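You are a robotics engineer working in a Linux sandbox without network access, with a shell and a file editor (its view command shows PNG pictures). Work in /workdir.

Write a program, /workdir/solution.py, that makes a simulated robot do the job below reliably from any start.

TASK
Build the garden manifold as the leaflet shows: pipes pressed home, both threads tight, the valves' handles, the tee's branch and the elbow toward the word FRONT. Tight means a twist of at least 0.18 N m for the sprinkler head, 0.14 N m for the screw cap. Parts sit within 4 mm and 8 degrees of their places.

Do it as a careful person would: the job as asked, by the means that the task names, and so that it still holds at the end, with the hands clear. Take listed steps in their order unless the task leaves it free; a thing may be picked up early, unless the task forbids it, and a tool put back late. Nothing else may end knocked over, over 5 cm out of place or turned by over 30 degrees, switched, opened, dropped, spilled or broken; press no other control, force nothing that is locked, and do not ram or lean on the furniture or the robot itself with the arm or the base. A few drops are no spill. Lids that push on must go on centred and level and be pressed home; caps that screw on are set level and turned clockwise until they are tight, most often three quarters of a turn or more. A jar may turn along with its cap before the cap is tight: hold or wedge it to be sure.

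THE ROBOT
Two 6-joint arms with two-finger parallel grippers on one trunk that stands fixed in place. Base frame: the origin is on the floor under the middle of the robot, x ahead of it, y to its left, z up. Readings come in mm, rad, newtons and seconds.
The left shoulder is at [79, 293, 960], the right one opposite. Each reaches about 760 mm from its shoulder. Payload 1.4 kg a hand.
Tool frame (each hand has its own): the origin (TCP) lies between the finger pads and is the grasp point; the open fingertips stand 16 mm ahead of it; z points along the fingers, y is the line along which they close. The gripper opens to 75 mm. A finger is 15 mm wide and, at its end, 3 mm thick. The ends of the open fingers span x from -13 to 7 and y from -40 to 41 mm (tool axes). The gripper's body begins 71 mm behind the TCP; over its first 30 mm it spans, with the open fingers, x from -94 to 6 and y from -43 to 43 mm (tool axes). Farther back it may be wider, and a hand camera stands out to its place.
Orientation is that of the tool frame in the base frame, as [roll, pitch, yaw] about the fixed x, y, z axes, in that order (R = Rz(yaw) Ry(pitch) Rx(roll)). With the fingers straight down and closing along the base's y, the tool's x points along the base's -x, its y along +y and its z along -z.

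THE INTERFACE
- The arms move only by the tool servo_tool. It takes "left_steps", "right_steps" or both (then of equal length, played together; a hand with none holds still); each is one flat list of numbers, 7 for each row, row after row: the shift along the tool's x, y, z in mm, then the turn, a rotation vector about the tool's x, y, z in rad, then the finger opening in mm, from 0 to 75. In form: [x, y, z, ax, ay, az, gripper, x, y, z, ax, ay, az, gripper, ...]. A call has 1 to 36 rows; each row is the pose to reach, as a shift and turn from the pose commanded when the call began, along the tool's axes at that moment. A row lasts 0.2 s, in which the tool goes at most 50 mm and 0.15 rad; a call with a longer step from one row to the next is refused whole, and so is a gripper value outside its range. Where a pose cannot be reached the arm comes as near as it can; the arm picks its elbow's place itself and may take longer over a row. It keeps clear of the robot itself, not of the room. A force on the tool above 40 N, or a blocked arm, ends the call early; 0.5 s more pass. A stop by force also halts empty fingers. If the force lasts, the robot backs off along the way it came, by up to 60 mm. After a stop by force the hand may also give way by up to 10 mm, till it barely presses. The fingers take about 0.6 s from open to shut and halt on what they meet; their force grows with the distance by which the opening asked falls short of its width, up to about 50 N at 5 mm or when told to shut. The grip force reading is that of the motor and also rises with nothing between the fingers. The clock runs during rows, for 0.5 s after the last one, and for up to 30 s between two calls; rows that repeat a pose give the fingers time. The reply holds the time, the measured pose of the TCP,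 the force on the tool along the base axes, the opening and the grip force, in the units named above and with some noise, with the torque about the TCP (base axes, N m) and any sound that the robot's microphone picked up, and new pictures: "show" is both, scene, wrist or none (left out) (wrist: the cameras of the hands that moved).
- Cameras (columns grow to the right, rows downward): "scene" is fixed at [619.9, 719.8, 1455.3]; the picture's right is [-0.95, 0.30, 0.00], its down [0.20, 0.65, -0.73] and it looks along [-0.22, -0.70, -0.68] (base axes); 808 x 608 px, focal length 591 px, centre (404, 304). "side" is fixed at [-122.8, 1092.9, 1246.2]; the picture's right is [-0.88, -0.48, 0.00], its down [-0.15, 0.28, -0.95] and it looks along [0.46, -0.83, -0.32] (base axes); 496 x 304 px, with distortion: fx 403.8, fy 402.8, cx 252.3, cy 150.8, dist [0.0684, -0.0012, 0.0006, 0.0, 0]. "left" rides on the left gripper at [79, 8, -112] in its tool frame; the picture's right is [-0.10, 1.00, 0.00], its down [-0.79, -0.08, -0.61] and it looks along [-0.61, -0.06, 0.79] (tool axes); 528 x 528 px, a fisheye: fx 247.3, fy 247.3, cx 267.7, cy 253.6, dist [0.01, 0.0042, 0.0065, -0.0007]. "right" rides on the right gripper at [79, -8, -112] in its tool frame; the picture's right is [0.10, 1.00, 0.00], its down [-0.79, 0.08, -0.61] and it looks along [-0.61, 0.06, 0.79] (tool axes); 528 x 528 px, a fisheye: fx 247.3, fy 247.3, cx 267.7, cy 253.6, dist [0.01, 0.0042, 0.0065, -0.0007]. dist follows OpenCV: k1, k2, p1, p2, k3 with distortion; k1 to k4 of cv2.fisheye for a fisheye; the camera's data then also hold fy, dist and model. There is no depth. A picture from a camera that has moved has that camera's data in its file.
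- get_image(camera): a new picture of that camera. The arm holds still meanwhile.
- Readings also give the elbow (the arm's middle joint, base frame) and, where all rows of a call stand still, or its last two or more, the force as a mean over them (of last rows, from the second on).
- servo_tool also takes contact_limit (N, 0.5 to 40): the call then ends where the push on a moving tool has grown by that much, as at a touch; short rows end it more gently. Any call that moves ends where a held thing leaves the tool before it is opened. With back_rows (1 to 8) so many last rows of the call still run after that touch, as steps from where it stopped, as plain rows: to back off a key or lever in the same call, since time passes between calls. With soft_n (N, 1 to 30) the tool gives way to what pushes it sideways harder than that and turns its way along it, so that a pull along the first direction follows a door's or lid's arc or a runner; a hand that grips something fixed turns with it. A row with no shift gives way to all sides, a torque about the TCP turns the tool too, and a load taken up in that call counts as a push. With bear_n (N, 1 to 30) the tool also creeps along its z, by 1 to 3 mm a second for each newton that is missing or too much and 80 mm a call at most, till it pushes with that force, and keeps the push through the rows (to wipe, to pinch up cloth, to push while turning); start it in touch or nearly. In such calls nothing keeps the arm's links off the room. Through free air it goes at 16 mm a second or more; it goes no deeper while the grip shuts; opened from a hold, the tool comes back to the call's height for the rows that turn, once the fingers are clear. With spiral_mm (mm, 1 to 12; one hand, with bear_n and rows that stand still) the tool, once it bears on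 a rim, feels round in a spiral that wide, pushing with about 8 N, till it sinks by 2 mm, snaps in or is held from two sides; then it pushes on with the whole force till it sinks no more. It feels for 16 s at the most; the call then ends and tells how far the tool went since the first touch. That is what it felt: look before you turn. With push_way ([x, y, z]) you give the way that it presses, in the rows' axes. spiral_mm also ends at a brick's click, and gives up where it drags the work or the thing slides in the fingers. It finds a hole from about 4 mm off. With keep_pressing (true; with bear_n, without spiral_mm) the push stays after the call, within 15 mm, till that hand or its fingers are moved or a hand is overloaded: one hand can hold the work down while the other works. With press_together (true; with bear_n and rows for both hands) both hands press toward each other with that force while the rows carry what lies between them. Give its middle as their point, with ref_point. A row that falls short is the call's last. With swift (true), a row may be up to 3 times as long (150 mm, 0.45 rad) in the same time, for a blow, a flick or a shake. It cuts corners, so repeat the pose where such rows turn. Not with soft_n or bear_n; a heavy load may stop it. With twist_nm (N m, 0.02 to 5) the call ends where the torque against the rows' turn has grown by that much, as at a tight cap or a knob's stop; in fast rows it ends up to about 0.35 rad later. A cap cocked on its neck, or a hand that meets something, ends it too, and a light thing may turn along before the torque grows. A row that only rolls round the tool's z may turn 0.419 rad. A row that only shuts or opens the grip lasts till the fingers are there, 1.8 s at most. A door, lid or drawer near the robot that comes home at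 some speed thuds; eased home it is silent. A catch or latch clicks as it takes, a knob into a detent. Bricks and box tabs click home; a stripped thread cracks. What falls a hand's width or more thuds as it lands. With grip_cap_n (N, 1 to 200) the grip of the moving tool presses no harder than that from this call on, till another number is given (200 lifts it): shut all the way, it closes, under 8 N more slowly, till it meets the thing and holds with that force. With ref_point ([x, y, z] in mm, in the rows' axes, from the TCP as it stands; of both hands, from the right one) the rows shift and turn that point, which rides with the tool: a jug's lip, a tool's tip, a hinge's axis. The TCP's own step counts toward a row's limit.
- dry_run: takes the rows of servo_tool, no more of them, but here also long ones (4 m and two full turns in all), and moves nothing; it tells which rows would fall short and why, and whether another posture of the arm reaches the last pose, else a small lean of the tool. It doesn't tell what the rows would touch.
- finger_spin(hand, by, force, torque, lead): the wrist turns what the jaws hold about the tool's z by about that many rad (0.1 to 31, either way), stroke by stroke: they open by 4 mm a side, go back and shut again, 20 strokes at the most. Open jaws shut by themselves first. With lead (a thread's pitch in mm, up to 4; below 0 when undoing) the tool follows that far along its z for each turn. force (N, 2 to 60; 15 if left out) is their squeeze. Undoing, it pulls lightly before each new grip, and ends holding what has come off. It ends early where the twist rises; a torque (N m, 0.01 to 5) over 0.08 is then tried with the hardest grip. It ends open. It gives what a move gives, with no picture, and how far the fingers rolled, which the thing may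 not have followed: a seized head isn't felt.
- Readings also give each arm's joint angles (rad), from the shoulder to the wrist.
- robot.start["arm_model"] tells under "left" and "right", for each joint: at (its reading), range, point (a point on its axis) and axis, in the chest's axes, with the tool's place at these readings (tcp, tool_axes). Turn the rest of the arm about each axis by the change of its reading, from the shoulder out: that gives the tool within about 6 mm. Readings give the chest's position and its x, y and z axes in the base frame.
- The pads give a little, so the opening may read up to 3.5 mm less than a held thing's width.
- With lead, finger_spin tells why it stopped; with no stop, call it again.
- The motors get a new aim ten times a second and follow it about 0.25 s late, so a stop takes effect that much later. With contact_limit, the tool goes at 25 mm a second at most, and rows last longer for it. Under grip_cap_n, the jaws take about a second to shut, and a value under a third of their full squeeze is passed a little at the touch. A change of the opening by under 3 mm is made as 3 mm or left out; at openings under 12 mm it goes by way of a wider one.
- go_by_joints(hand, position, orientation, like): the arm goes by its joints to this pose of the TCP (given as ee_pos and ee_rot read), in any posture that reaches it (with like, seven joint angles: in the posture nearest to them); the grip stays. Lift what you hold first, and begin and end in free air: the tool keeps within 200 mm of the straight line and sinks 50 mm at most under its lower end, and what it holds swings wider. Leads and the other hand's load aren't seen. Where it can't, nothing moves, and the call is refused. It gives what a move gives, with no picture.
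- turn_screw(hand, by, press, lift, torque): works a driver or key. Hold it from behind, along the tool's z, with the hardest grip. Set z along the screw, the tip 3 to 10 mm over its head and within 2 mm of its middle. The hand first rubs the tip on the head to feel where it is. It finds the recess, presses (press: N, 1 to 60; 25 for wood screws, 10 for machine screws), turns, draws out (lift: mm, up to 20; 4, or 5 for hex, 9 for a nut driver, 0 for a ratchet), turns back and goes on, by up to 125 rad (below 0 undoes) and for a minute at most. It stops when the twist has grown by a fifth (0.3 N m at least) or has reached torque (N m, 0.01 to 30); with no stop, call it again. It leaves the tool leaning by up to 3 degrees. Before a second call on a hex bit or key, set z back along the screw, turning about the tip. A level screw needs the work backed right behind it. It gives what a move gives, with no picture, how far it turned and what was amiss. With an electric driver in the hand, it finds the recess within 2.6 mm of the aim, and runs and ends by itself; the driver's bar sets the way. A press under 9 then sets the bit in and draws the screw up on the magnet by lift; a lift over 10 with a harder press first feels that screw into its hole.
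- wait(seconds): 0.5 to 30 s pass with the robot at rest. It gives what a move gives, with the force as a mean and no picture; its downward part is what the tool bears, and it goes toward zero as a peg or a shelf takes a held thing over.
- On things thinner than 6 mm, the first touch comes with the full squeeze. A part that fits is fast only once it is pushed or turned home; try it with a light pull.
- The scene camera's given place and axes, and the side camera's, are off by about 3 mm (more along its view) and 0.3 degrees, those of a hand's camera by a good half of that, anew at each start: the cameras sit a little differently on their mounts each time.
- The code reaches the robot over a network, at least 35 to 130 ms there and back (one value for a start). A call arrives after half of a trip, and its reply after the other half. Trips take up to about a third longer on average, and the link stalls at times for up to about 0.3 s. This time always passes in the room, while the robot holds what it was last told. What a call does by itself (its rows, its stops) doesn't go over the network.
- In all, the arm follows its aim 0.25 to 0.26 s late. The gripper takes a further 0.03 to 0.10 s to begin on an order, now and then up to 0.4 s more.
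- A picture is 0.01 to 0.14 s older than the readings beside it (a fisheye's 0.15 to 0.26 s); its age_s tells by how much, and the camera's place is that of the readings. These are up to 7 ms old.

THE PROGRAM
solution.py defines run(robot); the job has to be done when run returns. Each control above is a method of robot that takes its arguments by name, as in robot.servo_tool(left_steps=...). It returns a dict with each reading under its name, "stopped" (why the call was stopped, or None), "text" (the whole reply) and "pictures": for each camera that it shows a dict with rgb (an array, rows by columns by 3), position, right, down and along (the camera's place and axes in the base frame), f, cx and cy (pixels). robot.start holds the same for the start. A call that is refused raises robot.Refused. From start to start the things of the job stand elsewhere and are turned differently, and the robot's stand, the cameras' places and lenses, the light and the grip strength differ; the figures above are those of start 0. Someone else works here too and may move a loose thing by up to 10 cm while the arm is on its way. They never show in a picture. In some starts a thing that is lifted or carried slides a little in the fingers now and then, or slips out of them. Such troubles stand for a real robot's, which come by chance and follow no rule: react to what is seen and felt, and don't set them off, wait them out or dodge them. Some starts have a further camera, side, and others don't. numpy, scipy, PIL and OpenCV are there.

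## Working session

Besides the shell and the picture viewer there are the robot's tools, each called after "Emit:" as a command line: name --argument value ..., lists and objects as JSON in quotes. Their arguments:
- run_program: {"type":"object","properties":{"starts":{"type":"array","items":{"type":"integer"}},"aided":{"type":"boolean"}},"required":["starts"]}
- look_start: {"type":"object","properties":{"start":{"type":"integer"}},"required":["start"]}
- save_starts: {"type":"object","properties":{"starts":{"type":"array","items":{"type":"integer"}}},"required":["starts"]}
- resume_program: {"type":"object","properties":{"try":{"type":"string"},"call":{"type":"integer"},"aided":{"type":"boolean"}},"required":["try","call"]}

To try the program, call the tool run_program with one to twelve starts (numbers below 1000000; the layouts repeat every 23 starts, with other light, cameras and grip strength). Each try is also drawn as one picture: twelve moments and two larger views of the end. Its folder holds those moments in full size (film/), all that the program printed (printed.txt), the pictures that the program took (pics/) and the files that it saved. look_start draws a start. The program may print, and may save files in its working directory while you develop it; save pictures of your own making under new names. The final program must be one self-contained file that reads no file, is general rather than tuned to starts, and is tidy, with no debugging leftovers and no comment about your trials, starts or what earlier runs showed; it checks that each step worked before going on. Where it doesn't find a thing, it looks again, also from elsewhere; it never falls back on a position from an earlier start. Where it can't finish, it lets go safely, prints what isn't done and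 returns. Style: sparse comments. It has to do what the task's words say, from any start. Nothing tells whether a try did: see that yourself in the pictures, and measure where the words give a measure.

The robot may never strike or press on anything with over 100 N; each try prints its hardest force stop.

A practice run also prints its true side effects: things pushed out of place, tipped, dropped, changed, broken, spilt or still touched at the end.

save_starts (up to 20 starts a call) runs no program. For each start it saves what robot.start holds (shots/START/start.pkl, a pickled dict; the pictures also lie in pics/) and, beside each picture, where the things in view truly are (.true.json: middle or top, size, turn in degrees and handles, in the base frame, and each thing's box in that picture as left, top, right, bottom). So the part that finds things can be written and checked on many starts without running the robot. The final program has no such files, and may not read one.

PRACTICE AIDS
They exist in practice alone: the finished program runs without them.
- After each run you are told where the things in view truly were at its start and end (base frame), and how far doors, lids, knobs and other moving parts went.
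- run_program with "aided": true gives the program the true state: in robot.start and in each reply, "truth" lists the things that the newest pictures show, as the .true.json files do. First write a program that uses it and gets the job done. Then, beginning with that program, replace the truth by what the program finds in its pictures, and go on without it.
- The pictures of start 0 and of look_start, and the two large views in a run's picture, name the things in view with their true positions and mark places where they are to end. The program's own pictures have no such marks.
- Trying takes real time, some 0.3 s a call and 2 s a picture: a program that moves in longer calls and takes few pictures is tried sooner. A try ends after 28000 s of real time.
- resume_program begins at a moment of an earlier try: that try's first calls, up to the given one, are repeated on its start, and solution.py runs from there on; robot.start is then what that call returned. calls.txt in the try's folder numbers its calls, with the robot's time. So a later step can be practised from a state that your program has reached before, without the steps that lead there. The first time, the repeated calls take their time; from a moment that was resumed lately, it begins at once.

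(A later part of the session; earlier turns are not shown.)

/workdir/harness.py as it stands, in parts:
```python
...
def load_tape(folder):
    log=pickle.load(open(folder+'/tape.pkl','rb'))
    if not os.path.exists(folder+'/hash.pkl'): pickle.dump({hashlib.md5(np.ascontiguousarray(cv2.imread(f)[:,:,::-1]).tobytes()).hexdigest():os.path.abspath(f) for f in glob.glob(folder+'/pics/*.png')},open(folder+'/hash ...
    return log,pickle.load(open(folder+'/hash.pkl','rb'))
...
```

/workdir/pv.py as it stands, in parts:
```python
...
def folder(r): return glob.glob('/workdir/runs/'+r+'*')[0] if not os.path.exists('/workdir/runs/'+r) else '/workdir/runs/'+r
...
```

```bash
cd /workdir && cat leaf.py; ls v | grep -iv found | grep -v 004_ | head -50; ls runs/023_start63; cat runs/023_start63/out.txt | cut -c1-200 | head -90
```

```text
from cam import *; from sheet import *
import glob,sys
def rect(c,ox,oy,sc=2.0):
    up=np.array([.5,0,.866])
    u,v=np.meshgrid(np.arange(-20,440,1/sc),np.arange(320,-20,-1/sc))
    P=np.array([659+ox,248+oy,720])+u[...,None]*np.array([0,-1,0])+v[...,None]*up
    q=proj(c,P.reshape(-1,3)).reshape(u.shape+(2,)).astype(np.float32)
    return cv2.remap(c['rgb'][:,:,::-1],q[...,0],q[...,1],cv2.INTER_CUBIC)
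if __name__=='__main__':
  for run,ox,oy in (('004_start28',-100,-100),('004_start30',-100,50)):
    fs=[f for f in sorted(glob.glob(f'runs/{run}/pics/*.png')) if '000_' not in f]
    print(fs)
    sheet([cv2.rotate(cv2.imread(f),cv2.ROTATE_180) for f in fs],f'v/{run}.png',4,0.9)
    for k,f in enumerate(fs): cv2.imwrite(f'v/{run}_{k}.png',rect(load(f),ox,oy,4))
a.png
b.png
c.png
left.png
ps.txt
resume.py
right.png
s0.png
s12.png
s18.png
s6.png
calls.txt
end.pkl
film
film.png
out.txt
pics
printed.txt
solution.py
tape.pkl
    159r touch<sink g30.2 F(-0 1 3) Tz-0.03 miss(0.0 -0.3 -11.1) lean0.7
    160r watch<review g30.2 F(0 2 3) Tz-0.05 miss(-0.0 -0.2 -11.2) lean0.7 hand(5.8 -0.1 12.3) s59 T(-0.5 1.7 0.1) t1 y-43.0 |53 T(1.9 0.3 0.4) t0 y-88.0
      sure adaptor 42
      sure adaptor 42
      sure long pipe 36
>regrip #160 t=429 
 >leave #160 t=429 
    161r let_go<leave g46.2 F(1 1 0) Tz0.01 miss(-0.0 -0.2 -11.2) lean0.7
    162r let_go<leave g46.2 F(3 2 0) Tz0.02 miss(0.0 -0.3 -11.3) lean0.6 s13 T(-1.5 1.1 -11.9) t0 y-43.0 |50 T(1.8 0.7 0.4) t0 y-88.0
 >grab #162 t=432 adaptor L at(438 169 874) axis(-0.0 -0.0 1.0) tilt7 reach399 grip(0 0 28) cost0.2 play16
    163r travel<park g46.2 F(0 1 -0) Tz0.02 miss(0.0 -0.3 -11.3) lean0.6
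    164l travel<grab g47.0 F(0 0 1) Tz-0.01 miss(-2.7 0.4 -14.2) lean2.1 s49 T(2.2 -0.0 -8.3) t0 y-43.0 |0 T(2.0 0.9 0.4) t0 y-88.0
      sure adaptor 35
    165l grab<regrip g47.0 F(1 -0 1) Tz-0.01 miss(-1.5 -0.4 -17.8) lean1.3 s57 T(0.5 0.7 -4.4) t0 y-43.0 |52 T(2.0 1.0 0.4) t0 y-88.0
    166l close_in<grab g47.0 F(-2 1 -0) Tz0.04 miss(-0.7 -0.6 -19.6) lean0.7 s58 T(-0.5 1.0 -2.4) t0 y-43.0 |67 T(1.9 1.0 0.5) t0 y-88.0
    167l close_in<grab g47.0 F(-2 1 -1) Tz-0.03 miss(-0.5 -0.7 -20.4) lean0.5 s57 T(-0.9 1.0 -1.7) t0 y-43.0 |54 T(1.8 0.9 0.5) t0 y-88.0
    168l close_in<grab g47.0 F(-2 1 -0) Tz0.00 miss(-0.3 -0.7 -20.8) lean0.4 s57 T(-1.0 1.0 -1.3) t0 y-43.0 |63 T(1.8 0.8 0.5) t0 y-88.0
    169l grasp<grab g30.2 F(-1 1 -0) Tz-0.01 miss(-0.3 -0.7 -20.8) lean0.4
    170l grasp<grab g30.2 F(-1 1 0) Tz0.00 miss(-0.3 -0.7 -20.8) lean0.4
    171l press<_go g30.2 F(0 0 13) Tz-0.05 miss(-0.7 -0.5 -22.3) lean0.2
   mean [0.05, -0.33, 13.18] [435.4, 169.7, 888.0]
    172l press<_go g30.2 F(-0 -1 4) Tz0.02 miss(0.0 -0.5 -21.9) lean0.4 hand(-0.2 0.2 4.2) s44 T(-1.5 0.7 -0.2) t0 y-43.0 |54 T(1.7 0.8 0.5) t0 y-88.0
    173l press<_go g30.2 F(1 -1 24) Tz-0.02 miss(-2.7 0.5 -25.6) lean0.6
   mean [0.42, -0.43, 24.32] [433.3, 170.6, 885.4]
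    174l press<_go g30.2 F(-0 -0 2) Tz-0.04 miss(0.2 -0.7 -22.2) lean0.4 hand(-0.4 0.2 4.4) s43 T(-1.7 0.9 0.0) t0 y-43.0 |56 T(1.7 0.7 0.6) t0 y-88.0
    175l press<_go g30.2 F(-2 -0 30) Tz0.01 miss(-3.9 0.7 -30.9) lean1.4
   mean [-1.14, -0.32, 30.03] [432.5, 171.2, 880.4]
    176l press<_go g30.2 F(-1 -0 4) Tz-0.02 miss(0.2 -0.6 -22.5) lean0.5 hand(-0.4 0.2 4.5) s47 T(-0.9 0.7 0.3) t0 y-43.0 |59 T(1.7 0.6 0.6) t0 y-88.0
    177l press<_go g30.2 F(0 1 36) Tz-0.02 miss(-3.7 0.9 -31.8) lean1.6
   mean [-0.6, -0.17, 35.97] [432.5, 171.1, 879.6]
    178l press<_go g30.2 F(-1 -0 2) Tz0.02 miss(0.3 -0.7 -22.6) lean0.4 hand(-0.5 0.2 4.6) s46 T(-1.0 0.8 0.3) t0 y-43.0 |58 T(1.7 0.6 0.6) t0 y-88.0
    179l touch<turn_part g30.2 F(-1 1 1) Tz0.05 miss(0.3 0.3 -22.4) lean0.5
    180l press<_go g30.2 F(1 -1 29) Tz0.00 miss(-3.6 1.3 -30.8) lean1.5
   mean [0.08, -0.43, 29.05] [432.7, 170.9, 880.8]
    181l press<_go g30.2 F(0 0 4) Tz-0.03 miss(0.3 -0.1 -22.7) lean0.5 hand(-0.5 0.2 4.6) s42 T(-1.9 0.2 0.4) t0 y-51.0 |59 T(1.7 0.6 0.6) t0 y-88.0
    182l touch<turn_part g30.2 F(2 -0 3) Tz-0.02 miss(0.7 0.2 -22.4) lean0.8
    183l press<_go g30.2 F(1 -1 30) Tz0.01 miss(-3.7 1.3 -31.1) lean1.5
   mean [0.63, -1.08, 29.47] [433.0, 171.3, 880.5]
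    184l press<_go g30.2 F(-1 -1 0) Tz0.01 miss(0.4 0.0 -22.7) lean0.8 hand(-0.6 0.2 4.7) s40 T(-2.0 -0.0 0.4) t0 y-59.0 |59 T(1.7 0.6 0.6) t0 y-88.0
    185l touch<turn_part g30.2 F(-3 1 -0) Tz0.02 miss(1.0 0.6 -22.9) lean1.0
    186l press<_go g30.2 F(1 -2 30) Tz0.00 miss(-3.4 1.5 -30.8) lean1.6
   mean [0.57, -1.46, 28.83] [433.5, 171.4, 880.9]
    187l press<_go g30.2 F(1 -1 4) Tz0.02 miss(0.6 0.1 -22.8) lean0.9 hand(-0.6 0.2 4.6) s36 T(-1.3 0.9 0.5) t0 y-67.0 |50 T(1.7 0.5 0.6) t0 y-88.0
    188l touch<turn_part g30.2 F(-1 0 1) Tz0.02 miss(0.3 0.6 -22.7) lean1.3
    189l press<_go g30.2 F(1 -0 29) Tz-0.03 miss(-3.8 0.9 -31.3) lean1.9
   mean [-0.19, -1.05, 28.8] [433.8, 171.0, 880.4]
    190l press<_go g30.2 F(1 -1 4) Tz0.02 miss(0.3 -0.3 -22.7) lean1.2 hand(-0.6 0.2 4.7) s33 T(-2.2 0.1 0.4) t0 y-74.0 |51 T(1.7 0.5 0.6) t0 y-88.0
    191l touch<turn_part g30.2 F(-2 -0 0) Tz0.02 miss(0.1 0.4 -22.7) lean1.7
    192l press<_go g30.2 F(-1 -0 28) Tz-0.01 miss(-3.9 1.2 -31.3) lean2.3
   mean [-0.91, -0.32, 28.11] [434.1, 170.9, 880.3]
    193l press<_go g30.2 F(-0 -1 2) Tz-0.04 miss(-0.0 -0.3 -22.8) lean1.7 hand(-0.6 0.2 4.7) s30 T(-1.1 -0.0 0.4) t1 y-82.0 |53 T(1.7 0.5 0.6) t0 y-88.0
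    194l touch<turn_part g30.2 F(-2 0 3) Tz0.04 miss(0.3 0.3 -22.7) lean2.1
    195l press<_go g30.2 F(-1 -1 29) Tz0.03 miss(-3.8 1.6 -31.1) lean2.7
   mean [-0.34, -0.78, 28.12] [434.6, 170.8, 880.5]
    196l press<_go g30.2 F(1 0 4) Tz0.02 miss(0.0 -0.6 -22.7) lean2.1 hand(-0.6 0.2 4.7) s33 T(-1.3 1.2 0.3) t1 y-90.0 |49 T(1.6 0.5 0.6) t0 y-88.0
    197l touch<turn_part g30.2 F(-1 0 0) Tz0.02 miss(-0.1 -0.3 -22.6) lean2.4
    198l press<_go g30.2 F(-1 0 28) Tz0.03 miss(-4.2 0.2 -31.1) lean3.1
   mean [-1.13, -0.71, 28.15] [435.1, 170.7, 880.5]
    199l press<_go g30.2 F(0 0 4) Tz-0.01 miss(-0.2 -1.0 -22.7) lean2.3 hand(-0.6 0.2 4.7) s25 T(-1.2 0.5 0.3) t1 y-98.0 |57 T(1.6 0.5 0.6) t0 y-88.0
    200l touch<turn_part g30.2 F(-2 -1 1) Tz0.05 miss(0.0 -0.1 -22.7) lean2.7
    201l press<_go g30.2 F(-0 -0 28) Tz0.01 miss(-4.3 1.0 -31.1) lean3.4
   mean [0.22, -0.61, 28.65] [435.3, 170.5, 880.5]
    202l press<_go g30.2 F(1 -1 3) Tz0.04 miss(-0.4 -0.9 -22.8) lean2.7 hand(-0.6 0.2 4.7) s28 T(-1.2 1.3 0.3) t1 y-106.0 |47 T(1.6 0.4 0.6) t0 y-88.0
    203l touch<turn_part g30.2 F(-0 1 1) Tz0.02 miss(-0.1 -0.4 -22.5) lean2.9
    204l press<_go g30.2 F(-1 -1 28) Tz0.00 miss(-4.4 0.1 -31.1) lean3.7
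   mean [-0.22, -0.39, 27.8] [435.9, 170.1, 880.4]
    205l press<_go g30.2 F(-1 -0 2) Tz0.03 miss(-0.5 -0.9 -22.7) lean2.8 hand(-0.5 0.2 4.6) s30 T(-1.2 0.3 0.2) t1 y-114.0 |49 T(1.6 0.4 0.6) t0 y-88.0
    206l touch<_go g30.2 F(0 0 -2) Tz-0.01 miss(-0.9 -0.9 -17.5) lean2.8 hand(-0.5 0.2 4.5) s29 T(-1.8 0.2 -0.1) t1 y-114.0 |54 T(1.5 0.4 0.6) t0 y-88.0
>leave #206 t=527 
    207l let_go<leave g46.2 F(-0 -0 0) Tz-0.02 miss(-0.9 -0.9 -17.5) lean2.8
    208l let_go<leave g46.2 F(-1 0 -1) Tz0.03 miss(-1.0 -0.3 -18.6) lean2.7 s41 T(-2.1 -1.6 -3.5) t0 y-114.0 |58 T(0.8 -0.5 0.5) t0 y-88.0
>withdraw #208 t=530 
    209l travel<park g46.2 F(1 -0 1) Tz0.01 miss(-1.0 -0.3 -18.6) lean2.7
END calls 209 clock 533.9 cpu 5
```

View /workdir/v/004_start28.png

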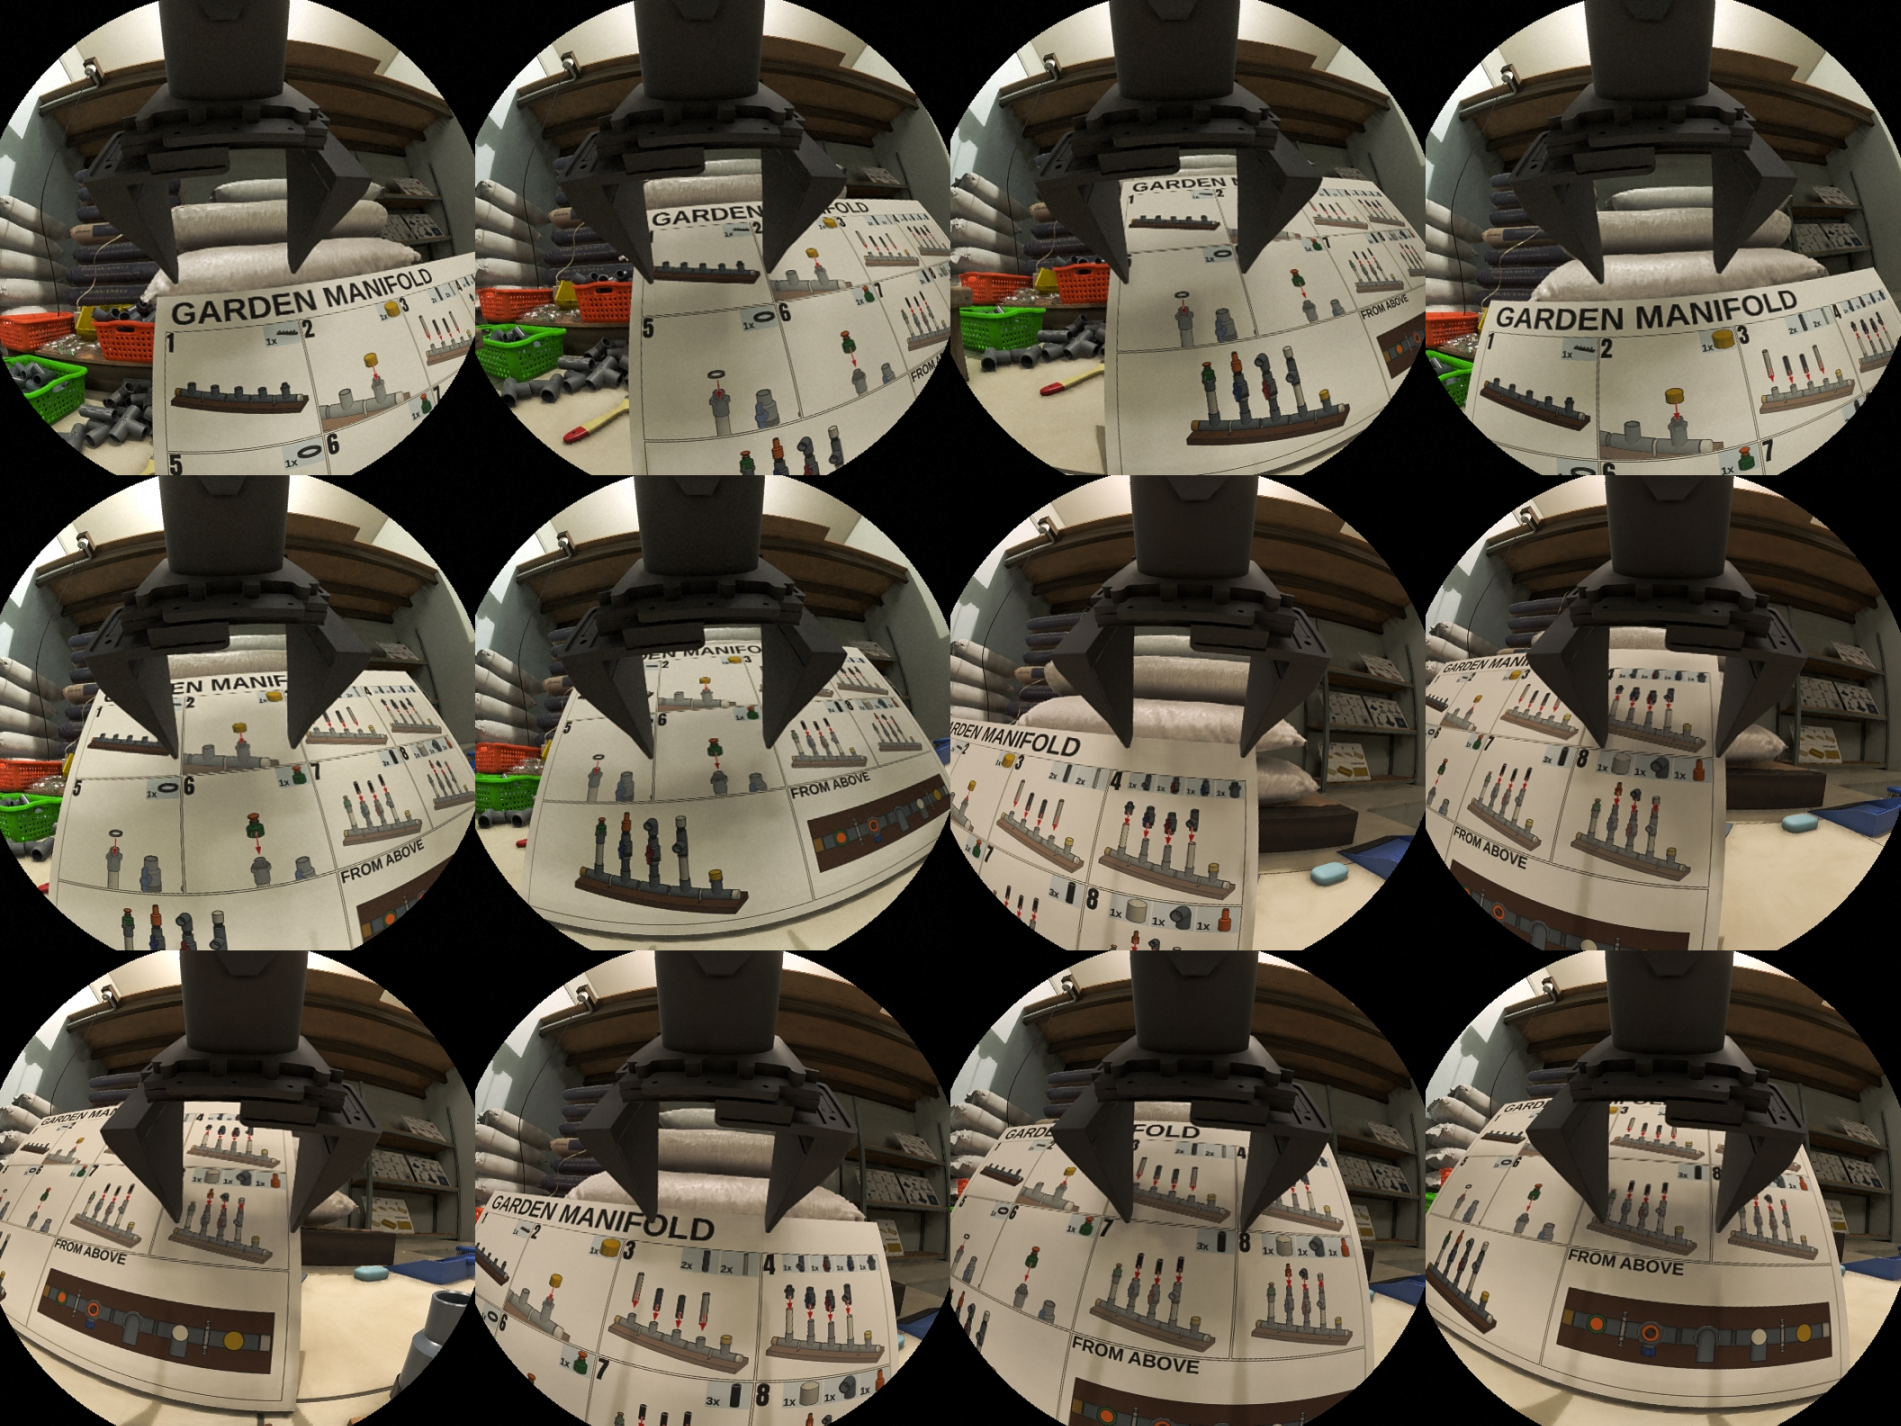

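```bash
cd /workdir && grep -n "install\|>grab\|snap\|TROUBLE\|regain" runs/022_start63/out.txt | cut -c1-170 | head -50; ls runs/022_start63/*.pkl | tr '\n' ' '; awk '/== adaptor/{f=1} f' runs/022_start63/out.txt | grep -v "sure " | cut -c1-190 | head -48
```

```text
31:>install #20 t=125 == long pipe
32: >grab #20 t=125 long pipe L at(491 263 728) axis(0.0 -0.0 1.0) tilt6 reach434 grip(0 0 68) cost0.1 play16
65:    42l pulse20<press_home g20.7 F(-0 1 2) Tz0.00 miss(-2.6 1.3 -20.8) lean1.2 HEARD snap
73:>install #45 t=177 == short pipe
74: >grab #45 t=177 short pipe L at(429 262 728) axis(0.0 -0.0 1.0) tilt6 reach371 grip(0 0 54) cost0.1 play16
84: >regain #52 t=190 
90:  >regain #54 t=196 
101:  >regain #60 t=206 
107:    64l pulse20<press_home g21.0 F(-1 1 2) Tz-0.04 miss(-7.3 10.6 -37.8) lean24.6 HEARD snap
115:>install #67 t=223 == short pipe
116: >grab #67 t=223 short pipe L at(461 327 727) axis(0.0 0.0 1.0) tilt13 reach403 grip(0 0 54) cost0.1 play16
126: >regain #74 t=236 
132:  >regain #76 t=242 
136:!!TROUBLE enter 76 the header is not where it was
166:  >regain #97 t=290 
172:    101l pulse20<press_home g20.7 F(-4 1 1) Tz0.06 miss(0.0 0.8 -22.5) lean0.0 HEARD snap
175:  >regain #102 t=304 
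181:>install #104 t=307 == long pipe
182: >grab #104 t=307 long pipe L at(524 327 728) axis(0.0 0.0 1.0) tilt21 reach465 grip(0 0 50) cost0.2 play16
209:  >regain #121 t=340 
215:    125l pulse20<press_home g21.0 F(-2 2 2) Tz-0.03 miss(-1.8 -0.3 -22.4) lean0.6 HEARD snap
218:  >regain #126 t=353 
224:>install #128 t=357 == adaptor
225: >grab #128 t=357 adaptor R at(499 -314 727) axis(0.0 0.0 1.0) tilt44 reach434 grip(-0 -5 33) cost0.7 play16
238:    139r recover<install g45.4 F(-0 -0 0) Tz0.03
247: >grab #143 t=394 adaptor R at(503 -314 728) axis(0.0 -0.0 1.0) tilt37 reach438 grip(-0 -4 34) cost0.8 play8
264:  >regain #154 t=417 
295:>install #173 t=459 == blue valve
296: >grab #173 t=459 blue valve R at(512 -364 728) axis(0.0 0.0 1.0) tilt36 reach455 grip(-0 -2 71) cost0.2 play16
333:  >regain #200 t=517 
357:!!TROUBLE enter 216 the header is not where it was
361:!!TROUBLE find_header 217 no clear way for the left arm
364:!!TROUBLE find_header 217 no clear way for the left arm
367:!!TROUBLE find_header 217 no clear way for the left arm
370:!!TROUBLE find_header 217 no clear way for the left arm
373:!!TROUBLE find_header 217 no clear way for the left arm
runs/022_start63/end.pkl runs/022_start63/hash.pkl runs/022_start63/s104.pkl runs/022_start63/s113.pkl runs/022_start63/s119.pkl runs/022_start63/s128.pkl runs/022_start63/s139.pkl runs/022_start63/s143.pkl runs/022_start63/s152.pkl runs/022_start63/s158.pkl runs/022_start63/s173.pkl runs/022_start63/s182.pkl runs/022_start63/s20.pkl runs/022_start63/s30.pkl runs/022_start63/s36.pkl runs/022_start63/s45.pkl runs/022_start63/s52.pkl runs/022_start63/s58.pkl runs/022_start63/s67.pkl runs/022_start63/s74.pkl runs/022_start63/s79.pkl runs/022_start63/s95.pkl runs/022_start63/tape.pkl >install #128 t=357 == adaptor
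 >grab #128 t=357 adaptor R at(499 -314 727) axis(0.0 0.0 1.0) tilt44 reach434 grip(-0 -5 33) cost0.7 play16
    129l travel<park g37.0 F(0 0 -0) Tz-0.01
    130r travel<grab g47.0 F(0 -0 1) Tz0.03 s61 T(3.0 1.7 0.8) t0 y-92.0
    131r grab<take g47.0 F(-1 1 1) Tz-0.04 s53 T(3.3 1.7 0.7) t0 y-92.0
    132r close_in<grab g47.0 F(-1 0 0) Tz-0.01 s52 T(3.4 1.8 0.7) t0 y-92.0
    133r close_in<grab g47.0 F(-2 1 1) Tz0.01 s55 T(3.5 1.8 0.7) t0 y-92.0
    134r close_in<grab g47.0 F(-1 0 0) Tz-0.02 s50 T(3.5 1.8 0.7) t0 y-92.0
    135r grasp<grab g30.5 F(-1 0 0) Tz-0.01
    136r grasp<grab g30.5 F(-1 -0 1) Tz-0.04
    137r take<advance g0.0 F(0 0 -0) Tz0.00 STOP stopped in row 5 (right hand): the held thing left the tool; the commanded pose is now the measured one
 >recover #137 t=378 
    138r watch<recover g0.0 F(-0 -0 -0) Tz0.01 hand(1.4 -2.1 11.7) s16 T(2.6 3.8 -30.5) t0 y-92.0
    139r recover<install g45.4 F(-0 -0 0) Tz0.03
 >seek #139 t=381 
>search 139 ['adaptor'] [[368.0, -452.0], [638.0, -182.0]]
    140r travel<look_at g75.0 F(-2 -0 -0) Tz-0.01
    141r travel<look_at g75.0 F(-0 0 0) Tz0.02
    142r travel<look_at g75.0 F(-0 0 1) Tz0.05
    143r travel<look_at g75.0 F(1 0 0) Tz0.02
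   find adapt(503 -315)33
  searched 4s 143 missing [] adapt(503 -315 751)
 >grab #143 t=394 adaptor R at(503 -314 728) axis(0.0 -0.0 1.0) tilt37 reach438 grip(-0 -4 34) cost0.8 play8
    144r travel<grab g38.9 F(1 0 -1) Tz0.00 s66 T(3.5 1.7 0.5) t0 y-92.0
    145r grab<take g38.9 F(-1 -0 0) Tz0.01 s64 T(3.7 1.7 0.6) t0 y-92.0
    146r close_in<grab g38.9 F(-2 0 0) Tz-0.01 s56 T(3.8 1.7 0.5) t0 y-92.0
    147r close_in<grab g38.9 F(1 0 -1) Tz-0.05 s56 T(3.9 1.7 0.5) t0 y-92.0
    148r close_in<grab g38.9 F(1 -0 -0) Tz-0.02 s56 T(3.9 1.7 0.5) t0 y-92.0
    149r grasp<grab g30.5 F(1 0 -1) Tz-0.02
    150r grasp<grab g30.5 F(2 0 0) Tz0.03
    151r take<advance g30.5 F(-1 1 -2) Tz0.03
    152r watch<take g30.5 F(-0 0 -1) Tz0.02 hand(3.0 -0.2 10.8) s64 T(3.0 2.5 0.5) t0 y-92.0
 >enter #152 t=411 
    153r travel<enter g30.2 F(-1 -2 -0) Tz-0.06 miss(-2.4 -2.7 22.8) lean1.0
    154r watch<review g30.2 F(-1 -2 -1) Tz0.01 miss(-2.9 -5.5 21.2) lean4.0 hand(5.4 -0.2 11.4) s45 T(-0.6 1.0 -1.3) t0 y-43.0 |55 T(1.8 0.5 0.4) t0 y-88.0
  >regain #154 t=417 
    155r enter<advance g30.2 F(-1 -1 -1) Tz0.02 miss(-3.3 -6.2 8.2) lean0.9 hand(6.1 -0.1 11.8) s56 T(-0.4 1.4 -0.4) t3 y-43.0 |63 T(1.7 0.5 0.4) t0 y-88.0
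    156r enter<advance g30.2 F(-1 -0 0) Tz-0.04 miss(-2.0 -4.4 6.7) lean1.1 hand(6.0 -0.1 12.0) s57 T(-0.8 1.5 -0.9) t3 y-43.0 |53 T(1.7 0.4 0.4) t0 y-88.0
    157r enter<advance g30.2 F(1 2 -0) Tz-0.01 miss(-0.3 0.5 5.0) lean0.4
    158r touch<enter g30.2 F(1 3 0) Tz0.03 miss(-0.3 -1.4 -7.2) lean0.4
 >press_home #158 t=425 
    159r touch<sink g30.2 F(1 0 1) Tz0.02 miss(-0.3 -0.8 -22.0) lean0.3
    160r watch<review g30.2 F(2 2 0) Tz0.03 miss(-0.6 -0.6 -22.3) lean0.6 hand(5.7 -0.1 12.5) s59 T(-0.3 0.8 -0.8) t2 y-43.0 |62 T(1.6 0.3 0.4) t0 y-88.0
    161r pulse8<press_home g30.2 F(3 2 4) Tz-0.03 miss(-0.7 -1.2 -23.1) lean0.3
    162r pulse12<press_home g30.2 F(-2 -3 0) Tz-0.02 miss(0.2 -2.2 -24.0) lean0.4
    163r pulse16<press_home g30.2 F(0 -0 4) Tz-0.02 miss(-0.2 -1.3 -23.7) lean0.5
    164r pulse20<press_home g30.2 F(3 2 4) Tz0.02 miss(0.7 -2.0 -23.1) lean0.5
    165r pulse24<press_home g30.2 F(-3 -3 2) Tz-0.01 miss(0.5 -2.2 -24.8) lean0.4 STOP stopped in row 9 (right hand): the arm was blocked; the commanded pose is now the measured one
```

```bash
cd /workdir && python - <<'E'
from pv import *
log,files=load_tape(folder('022_start63'))
n=max(k for k in log if log[k][2].get('truth'))
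for t in log[0][2]['truth']: print(t)
print()
for t in log[170][2].get('truth',[]): print(t)
print(log[170][2]['text'][:1500])
E
cat runs/022_start63/printed.txt | head -30
```

```text
{'name': 'manifold header', 'centre': [418.0, -41.0, 767.0], 'size': [460.0, 100.0, 94.0], 'yaw': -84.0, 'tilt': 0, 'foot_top_z': [720.0, 813.0]}
{'name': 'threaded adaptor', 'centre': [501.0, -313.0, 752.0], 'size': [31.0, 36.0, 46.0], 'yaw': -92.0, 'tilt': 0, 'foot_top_z': [729.0, 775.0]}
{'name': 'rubber washer', 'centre': [331.0, -351.0, 738.0], 'size': [31.0, 31.0, 3.0], 'yaw': -94.0, 'tilt': 0, 'foot_top_z': [737.0, 740.0]}
{'name': 'blue-handled stop valve', 'centre': [506.0, -362.0, 768.0], 'size': [40.0, 56.0, 78.0], 'yaw': -94.0, 'tilt': 0, 'foot_top_z': [729.0, 807.0]}
{'name': 'red-handled stop valve', 'centre': [502.0, -417.0, 768.0], 'size': [40.0, 56.0, 78.0], 'yaw': -94.0, 'tilt': 0, 'foot_top_z': [729.0, 807.0]}
{'name': 'banded tee', 'centre': [495.0, -471.0, 768.0], 'size': [27.0, 54.0, 78.0], 'yaw': -94.0, 'tilt': 0, 'foot_top_z': [729.0, 807.0]}
{'name': 'hose tail', 'centre': [421.0, -384.0, 756.0], 'size': [27.0, 27.0, 55.0], 'yaw': -94.0, 'tilt': 0, 'foot_top_z': [729.0, 784.0]}
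{'name': 'spout elbow', 'centre': [403.0, -438.0, 756.0], 'size': [27.0, 54.0, 54.0], 'yaw': -94.0, 'tilt': 4, 'foot_top_z': [727.0, 784.0]}
{'name': 'stop end', 'centre': [490.0, -516.0, 744.0], 'size': [27.0, 27.0, 30.0], 'yaw': -106.0, 'tilt': 0, 'foot_top_z': [729.0, 758.0]}
{'name': 'long pipe', 'centre': [524.0, 328.0, 786.0], 'size': [22.0, 22.0, 115.0], 'yaw': -89.0, 'tilt': 0, 'foot_top_z': [729.0, 844.0]}
{'name': 'short pipe', 'centre': [461.0, 327.0, 769.0], 'size': [22.0, 22.0, 80.0], 'yaw': -89.0, 'tilt': 0, 'foot_top_z': [729.0, 809.0]}
{'name': 'short pipe', 'centre': [429.0, 263.0, 769.0], 'size': [22.0, 22.0, 80.0], 'yaw': -89.0, 'tilt': 0, 'foot_top_z': [729.0, 809.0]}
{'name': 'long pipe', 'centre': [492.0, 264.0, 786.0], 'size': [22.0, 22.0, 115.0], 'yaw': -89.0, 'tilt': 0, 'foot_top_z': [729.0, 844.0]}
{'name': 'sprinkler head', 'centre': [328.0, -405.0, 751.0], 'size': [32.0, 32.0, 45.0], 'yaw': -94.0, 'tilt': 0, 'foot_top_z': [729.0, 774.0]}
{'name': 'screw cap', 'centre': [281.0, -453.0, 736.0], 'size': [32.0, 32.0, 19.0], 'yaw': 154.0, 'tilt': 30, 'foot_top_z': [718.0, 755.0]}
{'name': 'stub pipe', 'centre': [335.0, 325.0, 760.0], 'size': [22.0, 22.0, 62.0], 'yaw': -89.0, 'tilt': 0, 'foot_top_z': [729.0, 791.0]}

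{'name': 'manifold header', 'centre': [442.0, 0.0, 767.0], 'size': [460.0, 100.0, 94.0], 'yaw': -88.0, 'tilt': 0, 'foot_top_z': [720.0, 813.0]}
{'name': 'threaded adaptor', 'centre': [437.0, 171.0, 885.0], 'size': [31.0, 36.0, 46.0], 'yaw': -43.0, 'tilt': 1, 'foot_top_z': [862.0, 909.0]}
{'name': 'rubber washer', 'centre': [331.0, -351.0, 738.0], 'size': [31.0, 31.0, 3.0], 'yaw': -94.0, 'tilt': 0, 'foot_top_z': [737.0, 740.0]}
{'name': 'blue-handled stop valve', 'centre': [507.0, -362.0, 768.0], 'size': [40.0, 56.0, 78.0], 'yaw': -93.0, 'tilt': 0, 'foot_top_z': [729.0, 807.0]}
{'name': 'red-handled stop valve', 'centre': [502.0, -417.0, 768.0], 'size': [40.0, 56.0, 78.0], 'yaw': -94.0, 'tilt': 0, 'foot_top_z': [729.0, 807.0]}
{'name': 'banded tee', 'centre': [495.0, -471.0, 768.0], 'size': [27.0, 54.0, 78.0], 'yaw': -94.0, 'tilt': 0, 'foot_top_z': [729.0, 807.0]}
{'name': 'hose tail', 'centre': [421.0, -384.0, 756.0], 'size': [27.0, 27.0, 55.0], 'yaw': -94.0, 'tilt': 0, 'foot_top_z': [729.0, 784.0]}
{'name': 'spout elbow', 'centre': [403.0, -438.0, 756.0], 'size': [27.0, 54.0, 54.0], 'yaw': -94.0, 'tilt': 4, 'foot_top_z': [727.0, 784.0]}
{'name': 'stop end', 'centre': [490.0, -516.0, 744.0], 'size': [27.0, 27.0, 30.0], 'yaw': -106.0, 'tilt': 0, 'foot_top_z': [729.0, 758.0]}
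{'name': 'long pipe', 'centre': [444.0, -85.0, 828.0], 'size': [22.0, 22.0, 115.0], 'yaw': -133.0, 'tilt': 0, 'foot_top_z': [770.0, 885.0]}
{'name': 'short pipe', 'centre': [442.0, 0.0, 810.0], 'size': [22.0, 22.0, 80.0], 'yaw': -126.0, 'tilt': 0, 'foot_top_z': [770.0, 850.0]}
{'name': 'short pipe', 'centre': [439.0, 85.0, 810.0], 'size': [22.0, 22.0, 80.0], 'yaw': -132.0, 'tilt': 0, 'foot_top_z': [770.0, 850.0]}
{'name': 'long pipe', 'centre': [436.0, 170.0, 828.0], 'size': [22.0, 22.0, 115.0], 'yaw': -110.0, 'tilt': 0, 'foot_top_z': [770.0, 885.0]}
{'name': 'sprinkler head', 'centre': [328.0, -405.0, 751.0], 'size': [32.0, 32.0, 45.0], 'yaw': -94.0, 'tilt': 0, 'foot_top_z': [729.0, 774.0]}
{'name': 'screw cap', 'centre': [281.0, -453.0, 736.0], 'size': [32.0, 32.0, 19.0], 'yaw': 154.0, 'tilt': 30, 'foot_top_z': [718.0, 755.0]}
{'name': 'stub pipe', 'centre': [334.0, 325.0, 760.0], 'size': [22.0, 22.0, 62.0], 'yaw': -89.0, 'tilt': 0, 'foot_top_z': [729.0, 791.0]}
clock: 454.7
left_ee_pos: [266.6, 447.6, 1031.5]
left_ee_rot: [3.126, 0.18, 3.081]
left_wrist_force: [-0.2, 1.1, 0.4]
left_wrist_torque: [0.01, 0.02, -0.01]
left_finger_gap: 37.0
left_grasp_force: 0.0
left_joint angles: [-0.579, -0.058, 0.0, 1.658, 1.386, 1.477, -0.632]
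left_elbow: [63.9, 303.2, 1224.0]
right_ee_pos: [433.5, 169.4, 901.8]
right_ee_rot: [3.101, 0.637, -2.337]
right_wrist_force: [-3.9, -6.1, 3.9]
right_wrist_torque: [0.0, 0.08, 0.04]
right_finger_gap: 30.2
right_grasp_force: 51.1
right_joint angles: [0.897, 0.986, 0.0, 0.764, 0.754, 1.587, 0.075]
right_elbow: [210.1, -111.7, 1106.2]
right joints allow a turn about the tool's z of: [1.92, -2.094]
chest position: [-0.1, -0.0, 959.9]
chest axes: [[1.0, 0.0, 0.0001], [0.0, 1.0, 0.0001], [-0.0001, -0.0001, 1.0]]
stops so far: 6
stopped in row 8 (right hand): the arm was blocked; the commanded pose is now the measured one
```

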